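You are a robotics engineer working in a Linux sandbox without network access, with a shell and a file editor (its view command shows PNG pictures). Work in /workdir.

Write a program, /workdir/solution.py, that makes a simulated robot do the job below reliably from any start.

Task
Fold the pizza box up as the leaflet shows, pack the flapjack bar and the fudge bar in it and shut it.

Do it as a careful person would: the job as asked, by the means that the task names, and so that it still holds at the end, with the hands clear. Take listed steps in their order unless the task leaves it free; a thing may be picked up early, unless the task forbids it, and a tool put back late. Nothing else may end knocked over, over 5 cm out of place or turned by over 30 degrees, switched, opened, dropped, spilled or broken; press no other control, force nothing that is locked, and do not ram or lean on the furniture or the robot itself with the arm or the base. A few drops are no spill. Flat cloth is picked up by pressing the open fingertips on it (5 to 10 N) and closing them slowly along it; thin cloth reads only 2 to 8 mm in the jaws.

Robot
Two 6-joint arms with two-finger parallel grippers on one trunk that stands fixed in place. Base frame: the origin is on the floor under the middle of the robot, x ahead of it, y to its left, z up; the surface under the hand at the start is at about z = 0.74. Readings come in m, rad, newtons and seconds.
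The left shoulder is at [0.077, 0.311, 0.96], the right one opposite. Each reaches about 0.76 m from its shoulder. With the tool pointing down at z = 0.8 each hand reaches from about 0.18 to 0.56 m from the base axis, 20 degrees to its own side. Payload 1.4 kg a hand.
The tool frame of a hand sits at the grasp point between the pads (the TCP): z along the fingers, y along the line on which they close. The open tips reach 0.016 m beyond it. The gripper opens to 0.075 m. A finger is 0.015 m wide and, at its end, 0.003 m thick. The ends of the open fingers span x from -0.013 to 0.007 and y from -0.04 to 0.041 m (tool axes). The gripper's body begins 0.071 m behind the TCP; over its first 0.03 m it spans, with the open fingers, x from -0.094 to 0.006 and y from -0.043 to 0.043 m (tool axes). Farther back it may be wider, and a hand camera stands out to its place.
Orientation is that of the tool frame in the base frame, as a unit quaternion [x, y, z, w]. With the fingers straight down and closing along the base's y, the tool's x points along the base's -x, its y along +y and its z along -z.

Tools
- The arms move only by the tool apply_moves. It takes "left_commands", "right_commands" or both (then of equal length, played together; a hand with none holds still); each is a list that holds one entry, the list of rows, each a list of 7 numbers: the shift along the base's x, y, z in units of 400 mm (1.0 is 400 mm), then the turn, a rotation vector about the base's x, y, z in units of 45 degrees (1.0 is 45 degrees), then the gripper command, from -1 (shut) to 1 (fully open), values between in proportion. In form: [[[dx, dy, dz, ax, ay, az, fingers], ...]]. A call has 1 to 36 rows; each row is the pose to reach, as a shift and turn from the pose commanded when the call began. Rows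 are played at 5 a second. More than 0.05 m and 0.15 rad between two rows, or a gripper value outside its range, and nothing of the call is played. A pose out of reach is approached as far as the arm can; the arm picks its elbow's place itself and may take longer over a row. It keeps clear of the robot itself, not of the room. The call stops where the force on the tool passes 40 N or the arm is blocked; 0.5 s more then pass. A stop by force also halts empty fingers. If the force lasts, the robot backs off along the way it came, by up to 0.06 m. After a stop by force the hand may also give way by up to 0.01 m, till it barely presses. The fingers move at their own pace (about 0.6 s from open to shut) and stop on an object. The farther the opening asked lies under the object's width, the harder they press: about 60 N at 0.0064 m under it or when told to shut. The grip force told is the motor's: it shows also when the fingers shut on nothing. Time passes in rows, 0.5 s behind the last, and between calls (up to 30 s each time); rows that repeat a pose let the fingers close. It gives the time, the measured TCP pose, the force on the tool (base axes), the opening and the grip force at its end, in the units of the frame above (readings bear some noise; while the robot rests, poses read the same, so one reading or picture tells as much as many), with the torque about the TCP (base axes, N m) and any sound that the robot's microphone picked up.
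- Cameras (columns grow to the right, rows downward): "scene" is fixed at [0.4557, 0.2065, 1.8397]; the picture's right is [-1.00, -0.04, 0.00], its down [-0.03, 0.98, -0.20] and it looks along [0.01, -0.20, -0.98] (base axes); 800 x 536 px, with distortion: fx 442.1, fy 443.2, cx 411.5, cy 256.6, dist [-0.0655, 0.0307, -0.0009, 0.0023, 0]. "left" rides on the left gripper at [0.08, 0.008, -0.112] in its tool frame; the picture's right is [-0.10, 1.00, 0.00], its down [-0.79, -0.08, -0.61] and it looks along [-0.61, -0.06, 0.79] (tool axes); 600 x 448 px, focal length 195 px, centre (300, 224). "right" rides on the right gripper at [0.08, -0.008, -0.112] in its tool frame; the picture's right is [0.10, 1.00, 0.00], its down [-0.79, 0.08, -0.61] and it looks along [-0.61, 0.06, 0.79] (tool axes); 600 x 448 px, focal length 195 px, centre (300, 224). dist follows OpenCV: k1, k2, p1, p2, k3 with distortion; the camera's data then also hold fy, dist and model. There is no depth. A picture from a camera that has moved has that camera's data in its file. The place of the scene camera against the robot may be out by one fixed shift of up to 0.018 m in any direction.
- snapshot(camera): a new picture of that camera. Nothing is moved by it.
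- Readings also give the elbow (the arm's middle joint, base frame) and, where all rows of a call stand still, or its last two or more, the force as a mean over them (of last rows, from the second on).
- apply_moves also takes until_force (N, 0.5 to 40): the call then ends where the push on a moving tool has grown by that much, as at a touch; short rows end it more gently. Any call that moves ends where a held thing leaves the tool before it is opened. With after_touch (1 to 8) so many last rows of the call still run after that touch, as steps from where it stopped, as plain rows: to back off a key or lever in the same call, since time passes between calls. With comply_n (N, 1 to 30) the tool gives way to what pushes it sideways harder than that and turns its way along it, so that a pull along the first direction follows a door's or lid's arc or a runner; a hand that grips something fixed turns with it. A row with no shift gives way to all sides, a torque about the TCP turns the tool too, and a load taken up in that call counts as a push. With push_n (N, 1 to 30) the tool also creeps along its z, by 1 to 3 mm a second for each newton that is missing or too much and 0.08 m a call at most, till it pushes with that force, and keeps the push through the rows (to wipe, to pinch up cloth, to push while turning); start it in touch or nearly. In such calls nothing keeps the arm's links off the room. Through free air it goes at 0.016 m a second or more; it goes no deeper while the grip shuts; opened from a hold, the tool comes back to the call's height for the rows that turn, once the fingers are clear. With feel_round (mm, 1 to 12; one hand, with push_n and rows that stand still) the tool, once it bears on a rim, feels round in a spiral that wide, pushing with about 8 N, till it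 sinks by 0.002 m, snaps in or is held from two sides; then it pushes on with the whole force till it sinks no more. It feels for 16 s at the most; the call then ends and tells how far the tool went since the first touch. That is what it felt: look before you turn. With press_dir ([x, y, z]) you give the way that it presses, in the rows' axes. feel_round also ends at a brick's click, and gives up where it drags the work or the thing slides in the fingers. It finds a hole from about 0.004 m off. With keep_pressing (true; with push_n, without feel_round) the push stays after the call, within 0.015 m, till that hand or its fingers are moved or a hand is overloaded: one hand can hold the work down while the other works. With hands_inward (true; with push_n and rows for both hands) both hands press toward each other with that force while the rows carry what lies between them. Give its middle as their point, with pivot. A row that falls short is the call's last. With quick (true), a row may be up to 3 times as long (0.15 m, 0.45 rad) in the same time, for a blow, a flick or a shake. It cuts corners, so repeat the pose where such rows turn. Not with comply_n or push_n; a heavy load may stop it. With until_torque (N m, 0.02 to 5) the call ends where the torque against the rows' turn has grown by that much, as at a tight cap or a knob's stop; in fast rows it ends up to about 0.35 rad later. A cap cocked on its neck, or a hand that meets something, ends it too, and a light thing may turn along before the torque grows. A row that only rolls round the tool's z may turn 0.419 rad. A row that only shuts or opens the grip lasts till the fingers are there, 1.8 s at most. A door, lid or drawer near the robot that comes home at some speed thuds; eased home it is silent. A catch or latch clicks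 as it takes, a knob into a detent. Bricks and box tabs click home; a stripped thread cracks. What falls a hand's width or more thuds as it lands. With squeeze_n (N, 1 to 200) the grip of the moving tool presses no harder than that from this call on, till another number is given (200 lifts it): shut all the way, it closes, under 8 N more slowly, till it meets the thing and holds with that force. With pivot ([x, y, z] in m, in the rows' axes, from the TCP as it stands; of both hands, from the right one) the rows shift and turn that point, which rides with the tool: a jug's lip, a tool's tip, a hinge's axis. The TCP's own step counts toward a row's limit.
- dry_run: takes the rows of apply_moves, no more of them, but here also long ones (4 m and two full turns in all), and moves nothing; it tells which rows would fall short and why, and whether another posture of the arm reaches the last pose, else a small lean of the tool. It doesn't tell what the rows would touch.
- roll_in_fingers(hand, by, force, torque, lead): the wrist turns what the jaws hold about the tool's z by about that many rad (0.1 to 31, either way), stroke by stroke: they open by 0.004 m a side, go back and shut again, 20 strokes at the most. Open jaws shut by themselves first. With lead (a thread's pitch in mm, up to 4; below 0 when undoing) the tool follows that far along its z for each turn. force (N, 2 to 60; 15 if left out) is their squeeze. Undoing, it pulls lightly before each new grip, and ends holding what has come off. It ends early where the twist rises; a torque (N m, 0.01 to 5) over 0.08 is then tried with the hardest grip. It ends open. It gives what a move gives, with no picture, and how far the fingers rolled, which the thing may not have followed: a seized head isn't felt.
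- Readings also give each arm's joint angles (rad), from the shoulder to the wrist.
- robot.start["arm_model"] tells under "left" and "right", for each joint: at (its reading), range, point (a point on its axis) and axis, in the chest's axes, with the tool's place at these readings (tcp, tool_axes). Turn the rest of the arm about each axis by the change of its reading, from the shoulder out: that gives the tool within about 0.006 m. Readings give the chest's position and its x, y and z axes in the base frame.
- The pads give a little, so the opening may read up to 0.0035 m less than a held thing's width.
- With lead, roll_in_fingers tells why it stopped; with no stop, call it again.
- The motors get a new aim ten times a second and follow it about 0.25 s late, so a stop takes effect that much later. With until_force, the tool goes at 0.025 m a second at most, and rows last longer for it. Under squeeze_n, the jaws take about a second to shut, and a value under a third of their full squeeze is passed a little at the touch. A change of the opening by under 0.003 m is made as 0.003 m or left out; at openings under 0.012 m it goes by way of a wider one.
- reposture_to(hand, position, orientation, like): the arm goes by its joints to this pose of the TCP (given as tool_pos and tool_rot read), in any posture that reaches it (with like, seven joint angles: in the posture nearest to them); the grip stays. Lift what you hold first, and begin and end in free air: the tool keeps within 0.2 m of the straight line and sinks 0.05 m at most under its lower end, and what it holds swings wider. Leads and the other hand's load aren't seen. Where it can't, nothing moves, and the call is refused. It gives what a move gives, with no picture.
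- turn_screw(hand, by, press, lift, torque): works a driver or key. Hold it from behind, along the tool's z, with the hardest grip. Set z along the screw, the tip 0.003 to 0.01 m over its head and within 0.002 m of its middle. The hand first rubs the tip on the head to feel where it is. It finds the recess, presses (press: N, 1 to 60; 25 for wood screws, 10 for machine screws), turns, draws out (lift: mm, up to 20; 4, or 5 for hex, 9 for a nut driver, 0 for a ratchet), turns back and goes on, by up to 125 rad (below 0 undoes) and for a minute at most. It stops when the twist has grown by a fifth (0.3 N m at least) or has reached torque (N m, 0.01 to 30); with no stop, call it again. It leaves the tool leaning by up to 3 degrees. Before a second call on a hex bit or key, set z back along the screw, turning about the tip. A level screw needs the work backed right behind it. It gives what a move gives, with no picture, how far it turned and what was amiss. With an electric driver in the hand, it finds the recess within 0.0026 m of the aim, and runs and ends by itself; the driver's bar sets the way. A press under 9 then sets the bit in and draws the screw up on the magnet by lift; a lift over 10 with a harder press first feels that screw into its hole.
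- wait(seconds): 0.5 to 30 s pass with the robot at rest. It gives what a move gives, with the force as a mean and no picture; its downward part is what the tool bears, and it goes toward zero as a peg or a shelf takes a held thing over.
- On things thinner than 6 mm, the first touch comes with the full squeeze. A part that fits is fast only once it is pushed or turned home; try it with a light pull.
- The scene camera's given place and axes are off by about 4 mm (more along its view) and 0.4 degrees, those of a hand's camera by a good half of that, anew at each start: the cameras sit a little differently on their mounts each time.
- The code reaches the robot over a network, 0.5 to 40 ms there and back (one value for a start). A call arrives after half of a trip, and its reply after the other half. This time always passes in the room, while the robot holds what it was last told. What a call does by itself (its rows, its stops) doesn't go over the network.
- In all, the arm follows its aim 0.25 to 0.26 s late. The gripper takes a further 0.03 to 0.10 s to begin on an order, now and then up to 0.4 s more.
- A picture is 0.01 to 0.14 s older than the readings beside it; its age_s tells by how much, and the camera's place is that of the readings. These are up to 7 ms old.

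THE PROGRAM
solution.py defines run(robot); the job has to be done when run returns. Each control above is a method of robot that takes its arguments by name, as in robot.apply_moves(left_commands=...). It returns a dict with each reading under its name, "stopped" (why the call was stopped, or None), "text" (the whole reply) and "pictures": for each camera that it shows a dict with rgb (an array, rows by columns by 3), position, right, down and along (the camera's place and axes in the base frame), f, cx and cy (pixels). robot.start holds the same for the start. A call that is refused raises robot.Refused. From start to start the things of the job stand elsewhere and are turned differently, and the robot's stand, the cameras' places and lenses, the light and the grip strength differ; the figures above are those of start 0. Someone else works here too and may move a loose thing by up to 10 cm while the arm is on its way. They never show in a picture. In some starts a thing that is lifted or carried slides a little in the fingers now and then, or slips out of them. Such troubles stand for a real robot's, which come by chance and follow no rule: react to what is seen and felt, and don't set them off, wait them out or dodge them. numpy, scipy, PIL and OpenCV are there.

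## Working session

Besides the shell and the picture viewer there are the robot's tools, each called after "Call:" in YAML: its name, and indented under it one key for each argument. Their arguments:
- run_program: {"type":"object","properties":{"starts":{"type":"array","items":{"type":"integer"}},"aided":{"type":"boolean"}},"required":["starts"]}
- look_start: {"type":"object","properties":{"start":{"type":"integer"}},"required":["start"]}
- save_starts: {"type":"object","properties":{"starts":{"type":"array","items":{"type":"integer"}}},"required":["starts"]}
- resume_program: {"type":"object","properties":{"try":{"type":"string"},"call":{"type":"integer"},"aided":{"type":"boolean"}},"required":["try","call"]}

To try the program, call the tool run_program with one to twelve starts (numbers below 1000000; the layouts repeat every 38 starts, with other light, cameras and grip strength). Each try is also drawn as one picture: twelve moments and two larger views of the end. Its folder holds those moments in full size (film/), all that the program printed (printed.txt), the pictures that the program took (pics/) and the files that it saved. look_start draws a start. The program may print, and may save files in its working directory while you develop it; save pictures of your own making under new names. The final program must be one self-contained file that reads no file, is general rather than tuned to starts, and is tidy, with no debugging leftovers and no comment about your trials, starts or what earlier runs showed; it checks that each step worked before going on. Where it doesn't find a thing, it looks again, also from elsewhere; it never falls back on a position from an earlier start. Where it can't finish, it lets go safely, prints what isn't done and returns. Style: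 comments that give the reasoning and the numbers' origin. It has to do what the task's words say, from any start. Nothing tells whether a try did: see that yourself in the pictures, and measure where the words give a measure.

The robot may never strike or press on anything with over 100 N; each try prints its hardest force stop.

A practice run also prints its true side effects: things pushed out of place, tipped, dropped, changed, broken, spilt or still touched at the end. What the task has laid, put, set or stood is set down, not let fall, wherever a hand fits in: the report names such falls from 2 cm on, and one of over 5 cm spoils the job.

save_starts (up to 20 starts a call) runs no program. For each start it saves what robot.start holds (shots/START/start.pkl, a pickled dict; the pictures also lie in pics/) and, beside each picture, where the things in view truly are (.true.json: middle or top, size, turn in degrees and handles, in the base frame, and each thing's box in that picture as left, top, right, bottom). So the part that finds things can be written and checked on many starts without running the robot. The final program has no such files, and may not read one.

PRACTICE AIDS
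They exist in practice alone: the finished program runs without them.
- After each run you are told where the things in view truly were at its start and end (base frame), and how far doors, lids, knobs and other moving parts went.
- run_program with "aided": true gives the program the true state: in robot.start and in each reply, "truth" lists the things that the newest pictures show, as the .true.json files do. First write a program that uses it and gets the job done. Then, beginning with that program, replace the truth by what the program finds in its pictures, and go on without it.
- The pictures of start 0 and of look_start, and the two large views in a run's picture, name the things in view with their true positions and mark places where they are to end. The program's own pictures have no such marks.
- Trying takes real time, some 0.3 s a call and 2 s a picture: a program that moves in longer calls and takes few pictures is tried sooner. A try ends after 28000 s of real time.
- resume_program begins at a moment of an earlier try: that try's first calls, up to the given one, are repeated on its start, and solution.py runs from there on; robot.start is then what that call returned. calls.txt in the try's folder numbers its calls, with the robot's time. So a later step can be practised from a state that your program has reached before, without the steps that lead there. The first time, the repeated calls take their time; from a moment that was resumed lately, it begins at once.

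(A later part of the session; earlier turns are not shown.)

Call:
run_program:
  starts: [16,17]
  aided: true

```text
start 16: the program ran to its end; ended at 119 s after 49 calls; force stops 0; side effects: none; picture: runs/095_start16/film.png
truly, at the start (base frame, m): pizza box middle [0.387, -0.144, 0.741], turned 158.0 degrees; flapjack bar middle [0.295, 0.195, 0.748], turned 30.0 degrees; pizza box inside top [0.386, -0.145, 0.743], turned 158.0 degrees; fudge bar middle [0.592, 0.143, 0.748], turned 103.0 degrees; pizza box right side middle [0.282, -0.102, 0.741], turned to 0.0 degrees (shut 90.0, open 0.0); pizza box right back ear middle [0.238, -0.211, 0.741], turned to 0.0 degrees (shut 90.0, open 0.0); pizza box right front ear middle [0.325, 0.007, 0.741], turned to -0.0 degrees (shut 90.0, open 0.0); pizza box back wall middle [0.343, -0.254, 0.741], turned to -0.0 degrees (shut 90.0, open 0.0); pizza box inner wall middle [0.452, 0.021, 0.741], turned to -0.0 degrees (shut 90.0, open 0.0); pizza box wall top middle [0.442, -0.006, 0.741], turned to -0.0 degrees (shut 90.0, open 0.0); pizza box front wall middle [0.43, -0.034, 0.741], turned to -0.0 degrees (shut 90.0, open 0.0); pizza box left side middle [0.492, -0.186, 0.741], turned to -0.0 degrees (shut 90.0, open 0.0); pizza box right lid wing middle [0.204, -0.324, 0.741], turned to 0.0 degrees (shut 90.0, open 0.0); pizza box left back ear middle [0.448, -0.295, 0.741], turned to 0.0 degrees (shut 90.0, open 0.0); pizza box lid middle [0.301, -0.359, 0.741], turned to 0.0 degrees (shut 90.0, open 0.0); pizza box left front ear middle [0.535, -0.077, 0.741], turned to -0.0 degrees (shut 90.0, open 0.0)
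truly, at the end (base frame, m): pizza box middle [0.385, -0.147, 0.741], turned 158.0 degrees; flapjack bar middle [0.295, 0.195, 0.748], turned 30.0 degrees; pizza box inside top [0.384, -0.148, 0.743], turned 158.0 degrees; fudge bar middle [0.592, 0.143, 0.748], turned 103.0 degrees; pizza box lid flap middle [0.258, -0.459, 0.767], turned to 22.7 degrees (shut 90.0, open 0.0); pizza box lid middle [0.298, -0.36, 0.752], turned to -2.6 degrees (shut 90.0, open 0.0); pizza box right lid wing middle [0.202, -0.325, 0.753], turned to 0.6 degrees (shut 90.0, open 0.0); pizza box left lid wing middle [0.392, -0.402, 0.752], turned to 0.0 degrees (shut 90.0, open 0.0); pizza box back wall middle [0.341, -0.256, 0.744], turned to 6.0 degrees (shut 90.0, open 0.0); pizza box right back ear middle [0.236, -0.213, 0.742], turned to 0.0 degrees (shut 90.0, open 0.0); pizza box left back ear middle [0.445, -0.298, 0.742], turned to 0.0 degrees (shut 90.0, open 0.0); pizza box right side middle [0.28, -0.104, 0.742], turned to 0.0 degrees (shut 90.0, open 0.0); pizza box left side middle [0.49, -0.189, 0.742], turned to 0.0 degrees (shut 90.0, open 0.0); pizza box front wall middle [0.43, -0.037, 0.742], turned to 0.4 degrees (shut 90.0, open 0.0)
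truly, parts that move: pizza box right side turns from 90 (shut) to 0 (open) degrees: 0 at the start, 0 to 0 on the way, 0 at the end; pizza box right back ear turns from 90 (shut) to 0 (open) degrees: 0 at the start, 0 to 0 on the way, 0 at the end; pizza box right front ear turns from 90 (shut) to 0 (open) degrees: -0 at the start, -0 to 0.4 on the way, 0.4 at the end; pizza box back wall turns from 90 (shut) to 0 (open) degrees: -0 at the start, -0 to 81.4 on the way, 6 at the end; pizza box inner wall turns from 90 (shut) to 0 (open) degrees: -0 at the start, -0 to -0 on the way, -0 at the end; pizza box wall top turns from 90 (shut) to 0 (open) degrees: -0 at the start, -0 to -0 on the way, -0 at the end; pizza box front wall turns from 90 (shut) to 0 (open) degrees: -0 at the start, -0 to 0.4 on the way, 0.4 at the end; pizza box left side turns from 90 (shut) to 0 (open) degrees: -0 at the start, -0 to -0 on the way, 0 at the end
The box is folded, packed and shut.

start 17: the program ran to its end; ended at 134 s after 55 calls; force stops 0; side effects: none; picture: runs/095_start17/film.png
truly, at the start (base frame, m): pizza box middle [0.506, -0.183, 0.741], turned 166.0 degrees; flapjack bar middle [0.348, 0.101, 0.748], turned -95.0 degrees; pizza box inside top [0.505, -0.185, 0.743], turned 166.0 degrees; fudge bar middle [0.582, 0.195, 0.748], turned 95.0 degrees; pizza box lid flap middle [0.426, -0.513, 0.741], turned to 0.0 degrees (shut 90.0, open 0.0); pizza box right lid wing middle [0.35, -0.387, 0.741], turned to 0.0 degrees (shut 90.0, open 0.0); pizza box lid middle [0.451, -0.408, 0.741], turned to 0.0 degrees (shut 90.0, open 0.0); pizza box left lid wing middle [0.55, -0.436, 0.741], turned to 0.0 degrees (shut 90.0, open 0.0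); pizza box right back ear middle [0.368, -0.271, 0.741], turned to 0.0 degrees (shut 90.0, open 0.0); pizza box back wall middle [0.478, -0.298, 0.741], turned to -0.0 degrees (shut 90.0, open 0.0); pizza box left back ear middle [0.588, -0.324, 0.741], turned to 0.0 degrees (shut 90.0, open 0.0)
truly, at the end (base frame, m): pizza box middle [0.508, -0.194, 0.741], turned 166.0 degrees; flapjack bar middle [0.348, 0.101, 0.748], turned -95.0 degrees; pizza box inside top [0.508, -0.196, 0.743], turned 166.0 degrees; fudge bar middle [0.582, 0.195, 0.748], turned 95.0 degrees; pizza box right lid wing middle [0.351, -0.396, 0.742], turned to 0.1 degrees (shut 90.0, open 0.0); pizza box right back ear middle [0.37, -0.28, 0.742], turned to 0.0 degrees (shut 90.0, open 0.0); pizza box lid middle [0.452, -0.418, 0.742], turned to -0.5 degrees (shut 90.0, open 0.0); pizza box lid flap middle [0.425, -0.522, 0.749], turned to 20.8 degrees (shut 90.0, open 0.0); pizza box back wall middle [0.479, -0.309, 0.742], turned to 0.4 degrees (shut 90.0, open 0.0); pizza box right side middle [0.399, -0.166, 0.742], turned to 0.1 degrees (shut 90.0, open 0.0); pizza box left lid wing middle [0.55, -0.447, 0.742], turned to 0.1 degrees (shut 90.0, open 0.0); pizza box left back ear middle [0.589, -0.336, 0.742], turned to 0.0 degrees (shut 90.0, open 0.0); pizza box right front ear middle [0.428, -0.052, 0.742], turned to 0.0 degrees (shut 90.0, open 0.0)
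truly, parts that move: pizza box lid flap turns from 90 (shut) to 0 (open) degrees: 0 at the start, 0 to 46.3 on the way, 20.8 at the end; pizza box right lid wing turns from 90 (shut) to 0 (open) degrees: 0 at the start, 0 to 0.1 on the way, 0.1 at the end; pizza box lid turns from 90 (shut) to 0 (open) degrees: 0 at the start, -0.9 to 11.3 on the way, -0.5 at the end; pizza box left lid wing turns from 90 (shut) to 0 (open) degrees: 0 at the start, 0 to 0.1 on the way, 0.1 at the end; pizza box right back ear turns from 90 (shut) to 0 (open) degrees: 0 at the start, 0 to 0 on the way, 0 at the end; pizza box back wall turns from 90 (shut) to 0 (open) degrees: -0 at the start, -0 to 83.4 on the way, 0.4 at the end; pizza box left back ear turns from 90 (shut) to 0 (open) degrees: 0 at the start, 0 to 0 on the way, 0 at the end; pizza box right side turns from 90 (shut) to 0 (open) degrees: 0 at the start, 0 to 0.1 on the way, 0.1 at the end
The box is folded, packed and shut.
```

```bash
cd /workdir; for r in runs/095*; do cut -c1-170 $r/out.txt | tail -n +9 | head -50; done
```

```text
#pinch flap 13:r,-1,-13,0  t28 cpu5
  v6r  0.92/138  
    catch r -337,-10,-1 e 1,3,0 F -3,-4,22 w48/15 | 
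    d4 50,44,47 r -314,-12,-1 e 0,1,3 F -5,-3,21 w41/15 | flap=49
  v7r  0.90/108 flap=22 
@2 44.2
#fold the back 12:r,f,-1,0,-17,6 hold 38,13,0,14,-1,-2 t44 cpu8
  v8l  0.79/176  
    hold l 40,21,-5 e -1,7,-8 F -1,1,19 w0/40 | 
  v9r  0.91/80  
    down r -352,1,20 e 0,1,1 F 0,0,1 w46/0 | 
    in r -335,0,19 e 0,0,0 F -3,-1,-2 w37/0 | 
    grasp r -334,-1,20 e 1,0,1 F 0,-1,0 w3/13 | flap=42
    22 r -312,0,110 e 6,0,1 F -1,-4,-4 w3/11 | back=16 lid=10 flap=29
    44 r -264,3,180 e 2,3,-4 F 2,0,-7 w3/11 | back=37 flap=21
    66 r -191,3,231 e -3,3,-5 F -1,4,-7 w3/11 | back=58 flap=16
    88 r -101,2,253 e -4,2,-3 F -5,3,-7 w3/11 | back=81 lid=7 flap=9
    back r -336,3,21 e 1,3,2 F 5,2,3 w3/11 | back=3 lid=-3 flap=43
  v10r  0.91/77 back=6 flap=23 
  v11r  0.81/126  
#pinch flap 13:r,-1,-1,0  t29 cpu5
  v6r  0.77/146  
    catch r -336,2,-5 e 1,3,-3 F -5,-5,22 w49/16 | 
    d5 50,43,48 r -314,0,-4 e -2,1,0 F -2,-2,22 w41/11 | flap=46
  v7r  0.84/118 flap=21 
@2 46.6
#fold the back 12:r,f,-1,0,-20,6 hold 21,47,0,24,-3,95 t47 cpu7
  v8l  0.92/199  
    hold l 25,52,-3 e 4,5,-5 F 5,10,23 w0/43 | 
  v9r  0.80/100  
    down r -351,2,18 e 0,2,-1 F 2,2,2 w45/0 | 
    in r -333,0,16 e 2,0,-3 F -2,-1,0 w37/0 | 
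    grasp r -333,0,19 e 3,1,-2 F -3,-3,0 w3/8 | flap=43 B505,-188,76
    22 r -316,0,107 e 2,1,-1 F -1,-4,-2 w3/8 | back=15 lid=11 flap=31
    44 r -267,1,180 e -1,1,-5 F -1,-5,-4 w3/8 | back=35 flap=23 B507,-192,76
    66 r -191,0,231 e -3,0,-5 F 1,-2,-3 w3/8 | back=58 flap=16
    88 r -100,-1,251 e -3,-1,-5 F -4,5,-9 w3/8 | back=83 lid=7 flap=8
    back r -341,0,21 e -4,0,2 F 1,2,2 w3/8 | back=2 lid=-1 flap=43
  v10r  0.80/92 back=6 flap=21 
@3 88.5
#lay the lid back 10:r,154,7,0,0,50 hold 21,47,0,24,-3,95 t88 cpu9
  v11r  0.87/165  
    laid r -246,8,2 e 0,1,-1 F 0,2,8 w0/45 | back=-0
  v12r  0.80/153  
  v13r  0.89/165  
```

```bash
cd /workdir && ls src dev && wc -c src/*.py && cat src/j_job.py
```

```text
dev:
bench.py
bound.pkl
brief.sh
call.py
chain.py
ck.py
dbg.py
dry.py
e.py
ed.py
fit.py
geo.py
last.sh
layouts.pkl
leaf.py
lib.py
map0.log
map0.pkl
map1.log
map1.pkl
maps.py
mk.sh
model.py
mont.py
off.py
pairs.pkl
pairs2.pkl
pairs3.pkl
sh.sh
show.sh
solution_072.py
src_069
src_072
src_081
src_093
src_old
step.sh
sum.sh
t1.py
t10.py
t11.py
t12.py
t13.py
t14.py
t15.py
t16.py
t17.py
t18.py
t19.py
t2.py
t20.py
t21.py
t22.py
t23.py
t24.py
t25.py
t26.py
t27.py
t28.py
t29.py
t3.py
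t30.py
t31.py
t31b.py
t32.py
t33.py
t34.py
t35.py
t4.py
t40.py
t41.py
t42.py
t43.py
t44.py
t45.py
t46.py
t47.py
t48.py
t5.py
t50.py
t51.py
t52.py
t53.py
t54.py
t6.py
t7.py
t8.py
t9.py
tile.py
tmpl.py
top.py
true.py
undef.py

src:
a_base.py
b_box.py
c_see.py
c_tour.py
d_est.py
d_room.py
e_move.py
e_watch.py
f_fold.py
g_place.py
h_lid.py
i_bars.py
j_job.py
  4158 src/a_base.py
  3035 src/b_box.py
 10132 src/c_see.py
  6423 src/c_tour.py
  4887 src/d_est.py
  4561 src/d_room.py
 12246 src/e_move.py
  6672 src/e_watch.py
 27186 src/f_fold.py
  6452 src/g_place.py
 14029 src/h_lid.py
 14093 src/i_bars.py
  5046 src/j_job.py
118920 total
# ---------------------------------------------------------------- the job
# plan(body, state, draws) gives (worth, ...); do(body, plan) carries it out; a plan worth less than `good` asks for a better place; `unease` ranks the places.
Step=namedtuple('Step','name plan do good unease')
EARS,WINGS=('bear+','bear-','fear+','fear-'),('wing+','wing-')
def deed(name,do,*what): return Step(name,lambda b,st,draws:(0,),lambda b,plan:do(b,*what),0,None)
def pinching(name,least,most,good,unease):
    return Step('pinch '+name,lambda b,st,draws:plan_pinch(b,st,name,draws),lambda b,plan:fold_flap(b,name,plan,least,most),good,unease)
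def scooping(verb,name,unease,goal,force,seconds):
    return Step(verb+name,lambda b,st,draws:plan_scoop(b,st,name,goal,draws),lambda b,plan:scoop(b,name,plan,goal,force,seconds),6,unease)
def sweeping(verb,name,unease,goal,seconds):
    return Step(verb+name,lambda b,st,draws:plan_ear(b,st,name,goal,draws),lambda b,plan:fold_ear(b,name,plan,goal,seconds),5,unease)
def lifting(name,lift): return Step(name,lambda b,st,draws:plan_raise(b,st,lift,draws),lambda b,plan:raise_lid(b,plan,lift),4,FOR_LID)
def next_step(b):
    """The first thing that is still to be done. An angle that is aimed for is eased by 2 degrees with each go, down to what will just do."""
    st=b.est.box(); a=st.ang
    def lacks(step,name,aim,least): return a[name]<max(aim-2*b.tries[step+name],least)
    if not b.locked:
        for n in sorted(b.room.bars,key=lambda n:-b.room.bars[n][1]):
            if not handles(st) and n not in b.cleared and b.tries['clear away the '+n]<4: return deed('clear away the '+n,clear_bar,n)
        if not handles(st): return pinching(max(SIDES,key=lambda n:plan_pinch(b,st,n)[0]+a[n]-3*b.tries['pinch '+n]),66,145,0,FOR_TRAY)
        for n in SIDES:
            if lacks('pinch ',n,66,55) and max(a['fear'+n[-1]],a['bear'+n[-1]])<30: return pinching(n,66,145,6,FOR_TRAY)
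        for n in SIDES:
            if max(a['fear'+n[-1]],a['bear'+n[-1]])<30 and lacks('crease ',n,83,76): return scooping('crease ',n,FOR_TRAY,147,24,4)
        for n in EARS:
            if lacks('turn ',n,*((84,74) if n[0]=='b' else (76,70))): return sweeping('turn ',n,FOR_TRAY,*((160,4) if n[0]=='b' else (142,2)))
        if a['front']+bend(st,'inner')<21: return pinching('inner',21,70,3,FOR_TRAY)
        for n in SIDES:
            if not wedged(st) and lacks('true ',n,84,79): return scooping('true ',n,FOR_TRAY,102,0,1)
        return Step('roll the front',plan_roll,roll_over,6,FOR_TRAY)
    if lid_angle(st)<11:
        for n in EARS[:2]:
            if lacks('true ',n,88,82): return sweeping('true ',n,FOR_TRAY,166,4)
        for n in WINGS:
            if lacks('pinch ',n,66,55): return pinching(n,66,145,6,FOR_WINGS)
        for n in WINGS:
            if lacks('crease ',n,89,83): return scooping('crease ',n,FOR_WINGS,158,0,5)
        if lacks('pinch ','flap',48,40): return pinching('flap',48,102,6,FOR_LID)
        return lifting('raise the lid',BY_WING)
    for n in BARS:
        if n not in b.room.bars and n not in b.packed: return deed('find the '+n,seek_bar,n)
        if n not in b.packed: return deed('pack the '+n,pack_bar,n)
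    if lid_angle(st)<178 or a['flap']<80: return Step('shut the lid',plan_shut,shut_lid,6,FOR_LID)
    if not b.checked: return deed('check the lid',check_lid)
def take_step(b,step):
    """Plan the step and do it. The box is moved first if that gives the hands more room, or if the step has twice been broken off here."""
    st=b.est.box(); plan=step.plan(b,st,100)
    if -40<plan[0]<step.good: plan=max(plan,step.plan(b,st,220),key=lambda f:f[0])
    barred=step.unease and b.setbacks[step.name]>=2
    if barred or plan[0]<step.good and b.tries['shift for '+step.name]<2:
        log(step.name,'only %.0f'%plan[0]); b.tries['shift for '+step.name]+=1; b.setbacks[step.name]=0; place=find_place(b,st,step,min(plan[0],step.good)-7 if barred else plan[0])
        if place is not None: return shift_box(b,place)
    b.tries[step.name]+=1; told(b,step,plan)
    if plan[0]<-14: raise Stuck('there is no room for it')
    b.setbacks[step.name]+=1; step.do(b,plan); b.setbacks[step.name]=0
def do_job(b):
    """Returns what could not be done, or None."""
    survey(b); lost=False; troubles=0
    while troubles<25:
        try:
            if lost: lost=False; refind(b)
            if b.outcomes: take_stock(b)
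            step=next_step(b)
            if step is None: return None
            if b.tries[step.name]>=6: break
            take_step(b,step)
        except Stuck as why: log('STUCK',why); troubles+=1; lost=isinstance(why,Lost); come_clear(b)
    return next_step(b).name
def run(robot):
    b=Body(robot); work(b)
def work(b):
    try: left=do_job(b)
    except(Stuck,b.robot.Refused) as why: left=str(why)
    come_clear(b)
    for h in HANDS:
        with suppress(Stuck):
            if b.room: b.play({h:b.route(h,rest_pose(h))[1]},squeeze_n=200)
    print('Not done: %s, and what follows it.'%left if left else 'The box is folded, packed and shut.')
```

```bash
cd /workdir && cat src/h_lid.py; cat dev/e.py
```

```text
# ---------------------------------------------------------------- the back wall and the lid
def raised(total,fold=0): return {'back':min(total-fold,90),'lid':max(total-90,fold)}
FLOOR=((-35,40),(-55,55),0)
def lay_pose(st,h,total,reach,v,*lean,press=0):
    """Shut fingertips on the inside of the lid, `reach` from the back crease."""
    out,up=arc(reach,total); return hold_pose(st,h,-91.6-out,v,0,*lean,up=up,press=press)
def plan_lay(b,st,draws=100):
    now=lid_angle(st); cards=[Card(st),Card(with_angles(st,raised(0)))]
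    def keys(*how): return [(lay_pose(st,how[0],a,*how[1:]),c,touch) for a,c,touch in((now+15,cards[0],()),(now,cards[0],('lid',)),(0,cards[1],('lid',)))]
    def plan(h):
        score,how=search(lambda *x:rate(b,h,keys(h,*x))-0.05*np.hypot(*x[2:4]),(90,190),(-50,50),(-20,40),(-30,30),(-100,100),draws=draws)
        return score,[h]+how,keys(h,*how),FLOOR
    return best_pair(b,st,[plan(h) for h in HANDS],draws)
def lay_lid(b,plan):
    """Lay the lid back on the table, which has to bear it while its wings and its flap are creased."""
    _,(h,*how),hold=plan; take_hold(b,h,hold)
    st=b.est.box(); b.travel(h,lay_pose(st,h,lid_angle(st)+15,*how)); st=observe(b,h); now=lid_angle(st); pt=lay_pose(st,h,0,*how,press=6)
    b.outcomes=({'back':(-2,10),'lid':(-6,4)},{'back':(8,now+5),'lid':(-8,8)})
    b.go(h,*(lay_pose(st,h,a,*how) for a in np.linspace(now+10,0,8)),pt,pt,step=12,again=1); rep(b,h,'laid'); b.wait(4*b.tries['lay the lid back'])
    b.go(h,*(lay_pose(st,h,a,*how) for a in(0,10,20,now+15)),step=12,again=1); review(b,h)
def wing_pose(st,total,goal,name,h,sign,reach,first,last,w=24,out=0,pull=0):
    """The jaws astride a standing wing. They close along the back crease, so the wing may pivot between the pads as the lid rises."""
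    F,t=with_angles(st,{**raised(total),name:90}).frames()[name]; p=t+F@[-144.6-reach-pull,np.sign(PANELS[name][1][1])*(82+26),0]
    y=st.R[:,1]*sign; R=rot(st.R[:,1],first+(last-first)*total/goal)@np.array([cross(y,-Z),y,-Z]).T
    return Pt(p-R[:,2]*out,R,w,(-3,0,4),-F[:,0]*pull/3)
def flap_pose(st,total,goal,name,h,sign,along,pitch,last,w=24,out=0,pull=0):
    """The jaws astride the raised edge of the lid's flap, 20 mm deep. The lower finger has to come in from the side, under that edge."""
    lean=-45+(last+45)*total/goal; tip=arc(226+pull,total)+arc(25,90+lean)+[0.64*min(out,25),1.6*max(out-25,0)]
    return Jaws(st,'back',h,sign,along,pitch).pose(0,tip,lean,w*1.25,arc(pull/2,total))
# The part that is gripped, the hand's pose, how far the lid is raised and how far it is let back, and the ranges of the pose's arguments.
Lift=namedtuple('Lift','parts pose goal rest ranges')
BY_FLAP=Lift(['flap'],flap_pose,88,0,((-35,35),(-40,40),(5,25)))
BY_WING=Lift(['wing+','wing-'],wing_pose,80,0.55,((100,138),(-35,15),(-15,45)))
def plan_raise(b,st,lift,draws=100):
    stages=np.array([0,0.5,1,lift.rest])*lift.goal; cards=[Card(with_angles(st,raised(a))) for a in stages]
    def keys(name,*how):
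        def pose(k,**kw): return lift.pose(st,stages[k],lift.goal,name,*how,**kw)
        return [(pose(0,w=36,out=50),cards[0],()),*((pose(k,w=10),cards[k],(name,'flap')) for k in range(3)),(pose(3,w=30,out=50),cards[3],())]
    def plan(h):
        def score(name,sign,*x): return rate(b,h,keys(name,h,sign,*x))-(0.2*x[2]+0.03*x[1] if lift is BY_WING else 0.1*abs(x[1])+0.03*abs(x[0]))
        value,(name,*how)=search(score,lift.parts,[1,-1],*lift.ranges,draws=2*draws)
        return value,[h,name]+how,keys(name,h,*how),FLOOR
    return best_pair(b,st,[plan(h) for h in HANDS],draws)
def raise_lid(b,plan,lift):
    """Fold the back wall up: lift the lid, pulling a little so that its own crease stays straight, keep it up, and let it back."""
    _,(h,name,*how),hold=plan; take_hold(b,h,hold)
    def pose(a,**k): return lift.pose(st,a,lift.goal,name,h,*how,**k)
    st=b.est.box(); b.travel(h,pose(0,w=36,out=50)); st=observe(b,h)
    if lift is BY_WING: b.outcomes=({'back':(5,45),'lid':(-5,5)},{'back':(-2,8),name:(40,100)})
    else: b.outcomes=({'back':(-2,8),'lid':(-5,5),name:(12,45)},{'back':(8,45),'lid':(-5,15),name:(12,45)})
    shift=follow(b,h,[pose(0,w=36,out=25)],step=14); rep(b,h,'down'); shift=follow(b,h,[pose(0,w=30)],shift*0.8,step=10); rep(b,h,'in'); shut=pose(0,w=0).but(shift*0.5)
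    b.go(h,shut,shut,shut,shut,step=3,squeeze_n=8); rep(b,h,'grasp'); last=0
    for a in np.linspace(0,lift.goal,5)[1:]:
        if b.width(h)<1.2: break
        shift=follow(b,h,[pose(t,w=0,pull=4) for t in np.linspace(last,a,6)[1:]],shift*0.7,step=14,most=14); last=a; rep(b,h,'%.0f'%a)
    else: b.back_folded|=b.width(h)>1.2; b.wait(5 if lift.rest else 1)
    rest=last*lift.rest; b.go(h,*(pose(a,w=0,pull=2) for a in np.linspace(last,rest,10)[1:]),step=16,again=1,carry_on=True); rep(b,h,'back')
    b.go(h,pose(rest,w=26),pose(rest,w=30,out=25),pose(rest,w=30,out=50),step=14,squeeze_n=200,again=1,carry_on=True)
    review(b,h)
def lid_fold(st):
    """The angle of the lid's own crease if an earlier go has creased it, else 0."""
    return st.ang['lid']*(st.ang['lid']>20)
def lid_pose(J,fold,total,lean,gap=0,push=0):
    """Shut fingers behind the lid: under its front edge at first, then sliding down to its middle.
    Once the lid's crease has been folded it gives before the back wall rises, so the fingers push next to it until the wall is upright."""
    face=max(total,104+lean); inset=np.interp(total,*(([70,100,min(90+fold,146),156],[42,155,155,93]) if fold else ([10,40,70,115],[32,40,42,93])))
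    tip=arc(53,raised(total,fold)['back'])+arc(173,total)-arc(inset,face)+arc(1.3+3*np.cos(np.radians(face-90-lean)),face-90)
    return J.pose(0,(tip[0]+gap,max(tip[1],5)),lean,0,arc(push,total+90))
def overhang(st):
    """How far outside the lid the fingers must come down: beyond the flap, and beyond a back wall that leans out."""
    back,total=np.radians([st.ang['back'],min(lid_angle(st),90)])
    return 38+45*max(np.cos(np.radians(lid_angle(st)+st.ang['flap'])),0)+53*max(np.cos(back)-np.cos(total),0)
def lid_angle(st): return st.ang['back']+st.ang['lid']
def plan_swing(b,st,h,draws=100):
    now,fold=min(lid_angle(st),140),lid_fold(st); stages=[a for a in(70,110,130) if a>now-6]; cards=[Card(st)]+[Card(with_angles(st,raised(a,fold))) for a in stages]
    def keys(sign,along,pitch,lean):
        J=Jaws(st,'back',h,sign,along,pitch); first=lid_pose(J,fold,now-6,lean,gap=overhang(st))
        return [(first.but(Z*65),cards[0],()),(first,cards[0],())]+[(lid_pose(J,fold,a,lean),c,NAMES) for a,c in zip(stages,cards[1:])]
    score,how=search(lambda *x:rate(b,h,keys(*x))-0.1*abs(x[1])-0.03*abs(x[2])-0.3*abs(x[3]+40),[1,-1],(-30,30),(-45,45),(-48,-32),draws=2*draws)
    value=min(score,plan_tuck(b,st,OTHER[h],b.bulk(h,lid_pose(Jaws(st,'back',h,*how[:3]),fold,165,how[3])),draws//2)[0]) if score>-15 else score
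    return value,[h]+how,keys(*how),RIM
def plan_shut(b,st,draws=100): return best_pair(b,st,[plan_swing(b,st,h,draws) for h in HANDS],draws)
TUCK_RISE=26
def tuck_pose(J,rise,flap,gap=0,push=0):
    """Shut fingers reach 15 mm below the flap's edge, while the lid stands `rise` degrees above level, but stay above the rim. The finger's flank is nearly upright, so its push doesn't draw the lid down."""
    edge=[-183.2,53]+arc(173,rise)+arc(45,rise-flap); up=max(edge[1]-15,np.interp(rise,[11,20],[60,66]))
    return J.pose(0,(edge[0]+4-0.18*max(edge[1]-up,0)+gap,up),-23,0,(-push,0))
def plan_tuck(b,st,h,other,draws=150):
    stages=((TUCK_RISE,st.ang['flap']),(TUCK_RISE,110),(11,101)); cards=[Card(with_angles(st,{**raised(180-e),'flap':a})) for e,a in stages]
    def score(sign,along,pitch):
        J=Jaws(st,'front',h,sign,along,pitch)
        keys=[(tuck_pose(J,*stages[0],gap=25),cards[0],())]+[(tuck_pose(J,*a),c,('flap','lid','top','inner','front')) for a,c in zip(stages,cards)]
        return rate(b,h,keys,other)-0.15*abs(along)-0.05*abs(pitch)
    return search(score,[1,-1],(-25,25),(-45,45),draws=draws)
AJAR=({'back':(35,75),'lid':(25,70),'flap':(35,75)},{'back':(84,92),'lid':(65,86),'flap':(20,100)},{'back':(5,50),'lid':(-5,20),'flap':(35,75)},{'back':(10,40),'lid':(20,55),'flap':(35,75)})
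LID=('back','lid','flap')
SPRUNG=(55,48,55)
LID_STATES=((89,92,88),(88,80,95),(88,70,60),(80,58,55),SPRUNG,(27,40,55),(27,7,55))
def expect_lid(b,angles,sd):
    for n,a in zip(LID,angles): b.est.expect(n,a,sd)
def shut_lid(b,plan):
    """Swing the lid over with one hand, turn its flap down with the other, and press it home."""
    _,(*how,lean),hold=plan; h=how[0]; g=OTHER[h]; take_hold(b,h,hold)
    st=b.est.box(); b.travel(h,lid_pose(Jaws(st,'back',*how),lid_fold(st),min(lid_angle(st),140)-6,lean,gap=overhang(st)).but(Z*65))
    st=observe(b,h); K=Jaws(st,'back',*how); now=min(lid_angle(st),140)-6; fold=lid_fold(st)
    def pose(a,**k): return lid_pose(K,fold,a,lean,**k)
    b.outcomes=b.doubts=AJAR; b.checked=False
    shift=follow(b,h,[pose(now,gap=overhang(st))],step=14); shift=follow(b,h,[pose(now)],shift*0.7,step=10); rep(b,h,'under')
    for a in(40,70,110,130-fold/6,180-TUCK_RISE):
        if a>150: b.holding.pop(g); pt=b.aim[g].but(f=(0,0,0)); b.go(g,pt,pt.but(st.R@[15,0,10]),pt.but(st.R@[60,0,40]),step=20)
        if a>now: shift=follow(b,h,[pose(t,push=1) for t in np.linspace(now,a,int((a-now)/5)+2)[1:]],shift*0.7,step=14 if a<150 else 7,most=10); now=a; rep(b,h,str(a))
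    expect_lid(b,(89,91-lid_rise(b,h),55),2)
    b.doubts=(); b.est.loosen(place=4,yaw=1.5,creases=1.5)
    try: tuck_flap(b,g,lambda a,push:pose(a,push=push).but(shift))
    finally:
        b.go(h,*(lid_pose(K,0,a,lean) for a in np.linspace(min(179-lid_rise(b,h),178),100,9)[1:]),step=14); b.go(h,lid_pose(K,0,100,lean,gap=30).but(Z*100))
        expect_lid(b,SPRUNG,8); b.doubts=AJAR
    expect_lid(b,LID_STATES[0],1); b.outcomes=()
def lid_rise(b,h):
    """How far the lid stands above level, by the fingertips that lie on it."""
    st=b.est.box(); u,_,z=(b.here(h).point(TIP)-st.c)@st.R; return azimuth([u+91.6,z-56])+3
def tuck_flap(b,g,lid):
    """While the other hand keeps the lid ajar, carry the flap's edge in over the front wall; then the lid goes down until the wall has the flap, and is pressed home."""
    h=OTHER[g]; st=b.est.box(); value,how=plan_tuck(b,st,g,b.bulk(h,b.aim[h],lid(170,0))); log('tuck',fmt((value,how)))
    b.travel(g,tuck_pose(Jaws(st,'front',g,*how),TUCK_RISE,st.ang['flap'],gap=30))
    st=observe(b,g,steady=False); J=Jaws(st,'front',g,*how); rise=180-lid_angle(st); now=st.ang['flap']
    pt=tuck_pose(J,rise,now,gap=7); shift=settle(b,g,pt,follow(b,g,[pt],step=12)); rep(b,g,'on')
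    def pose(t): return tuck_pose(J,rise,now+(0.7*rise+98-now)*t,gap=-2*t,push=0.5+2*t)
    for t in(0.5,1):
        shift=follow(b,g,[pose(k) for k in np.linspace(t-0.5,t,4)],shift*0.8,step=5,most=10); rep(b,g,str(t))
    shift=settle(b,g,pose(1),shift,most=12); rep(b,g,'set'); steps=np.linspace(rise,11,7)[1:]; entered=False
    if b.err@J.out>-8:
        b.play({g:[tuck_pose(J,e,0.7*e+98,gap=-2,push=3).but(shift) for e in steps],h:[lid(180-e,2+k) for k,e in enumerate(steps)]},again=1); rep(b,g,'in'); rep(b,h,'in')
        for push in(8,13,18,23):
            b.go(h,*[lid(173,push)]*3,step=3,again=1); rep(b,h,'deeper%d %.0f'%(push,lid_rise(b,h))); entered=lid_rise(b,h)<13+push//16
            if entered: break
    b.go(g,tuck_pose(J,11,101,gap=6).but(Z*(3 if entered else 12)),tuck_pose(J,11,101,gap=65).but(Z*(50 if entered else 12)),step=10,again=1)
    if not entered: b.go(g,b.aim[g].but(J.out*15+Z*40)); raise Stuck('the flap does not go in')
    pt=lid(180,9); b.go(h,pt,pt,pt,step=3,again=1); rep(b,h,'home'); b.wait(min(6*b.tries['shut the lid'],30))
def cover(vw,evidence,corners):
    """The sum of the evidence within the outline that these panels have in the picture."""
    mask=np.zeros(evidence.shape,np.uint8)
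    for P in corners: cv2.fillConvexPoly(mask,np.round(np.clip(vw.px(P),-3000,3000)*8).astype(np.int32),1,shift=3)
    return cv2.mean(evidence,mask)[0]*cv2.countNonZero(mask)
def lid_state(st,views):
    """The state of the lid whose outline takes in most card and least table. A shut box shows few clear edges, and its shaded walls count for neither."""
    pixels=np.indices(views[0].card.shape)[::-1].reshape(2,-1).T.astype(float); found=[]
    evidence=[(vw.card-0.45)*(1-vw.grey)*(vw.room.on_table(vw.ground(pixels))>0).reshape(vw.card.shape) for vw in views]
    for angles in LID_STATES:
        F=frames({**st.ang,**dict(zip(LID,angles))}); corners=[F[n][1]+P@F[n][0][:,:2].T for n,P in zip(NAMES,POLY) if 'ear' not in n]
        def score(*shift):
            s=placed(st,place_of(st)+shift); return sum(cover(vw,e,[s.c+P@s.R.T for P in corners]) for vw,e in zip(views,evidence))
        found.append((*search(score,(-25,25),(-25,25),(-7,7),draws=120),angles))
    log('lid',[(I(f[0]),I(f[1])) for f in found]); _,shift,angles=max(found); return place_of(st)+shift,angles
def check_lid(b):
    """Card creeps back for some seconds, so the lid is left alone for a quarter of a minute. Seen at a slant from the side and from behind, a lid that has risen hides some table. Until that is known, the arms keep out of the lid's whole sweep."""
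    st=b.est.box(); views=[]; b.room.keep_out=[block(st.c-10*st.R[:,0],azimuth(st.R[:,0]),[115,88,205])]
    try:
        for h in HANDS: make_way(b,h)
        b.wait(15)
        for u,v in((0,220),(-230,0)):
            eye=st.c+st.R@[u,v,210]; h='left' if eye[1]>100 else 'right'; make_way(b,OTHER[h])
            go_to_view(b,h,st.c+st.R@[20,0,50],near=eye); views.append(b.look(h)); record(b,views[-1],None); log(I((views[-1].p-st.c)@st.R))
        make_way(b,h)
    finally: b.room.keep_out=[]
    place,angles=lid_state(st,views); b.est.locate(place,5)
    if abs(way(place_of(st),place)[:2]).max()>22: b.outcomes=(dict(zip(LID,((a-4,a+4) for a in LID_STATES[0]))),*AJAR); raise Lost('the box has moved')
    expect_lid(b,angles,1); b.checked=angles==LID_STATES[0]
    if not b.checked: b.outcomes=({n:(a-9,a+9) for n,a in zip(LID,angles)},)
def next_step(b):
    st=b.est.box(); a=st.ang
    if not b.back_folded:
        if a['flap']<16: return pinching('flap',16,50,6,FOR_LID)
        return lifting('fold the back',BY_FLAP)
    if lid_angle(st)>4 and b.tries['lay the lid back']<3: return Step('lay the lid back',plan_lay,lay_lid,5,FOR_LID)
    if not b.tries['x']:
        b.tries['x']=1
        for h in HANDS: make_way(b,h)
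        b.wait(15); go_to_view(b,'right',panel_middle(st,'lid')); observe(b,'right',False)
```

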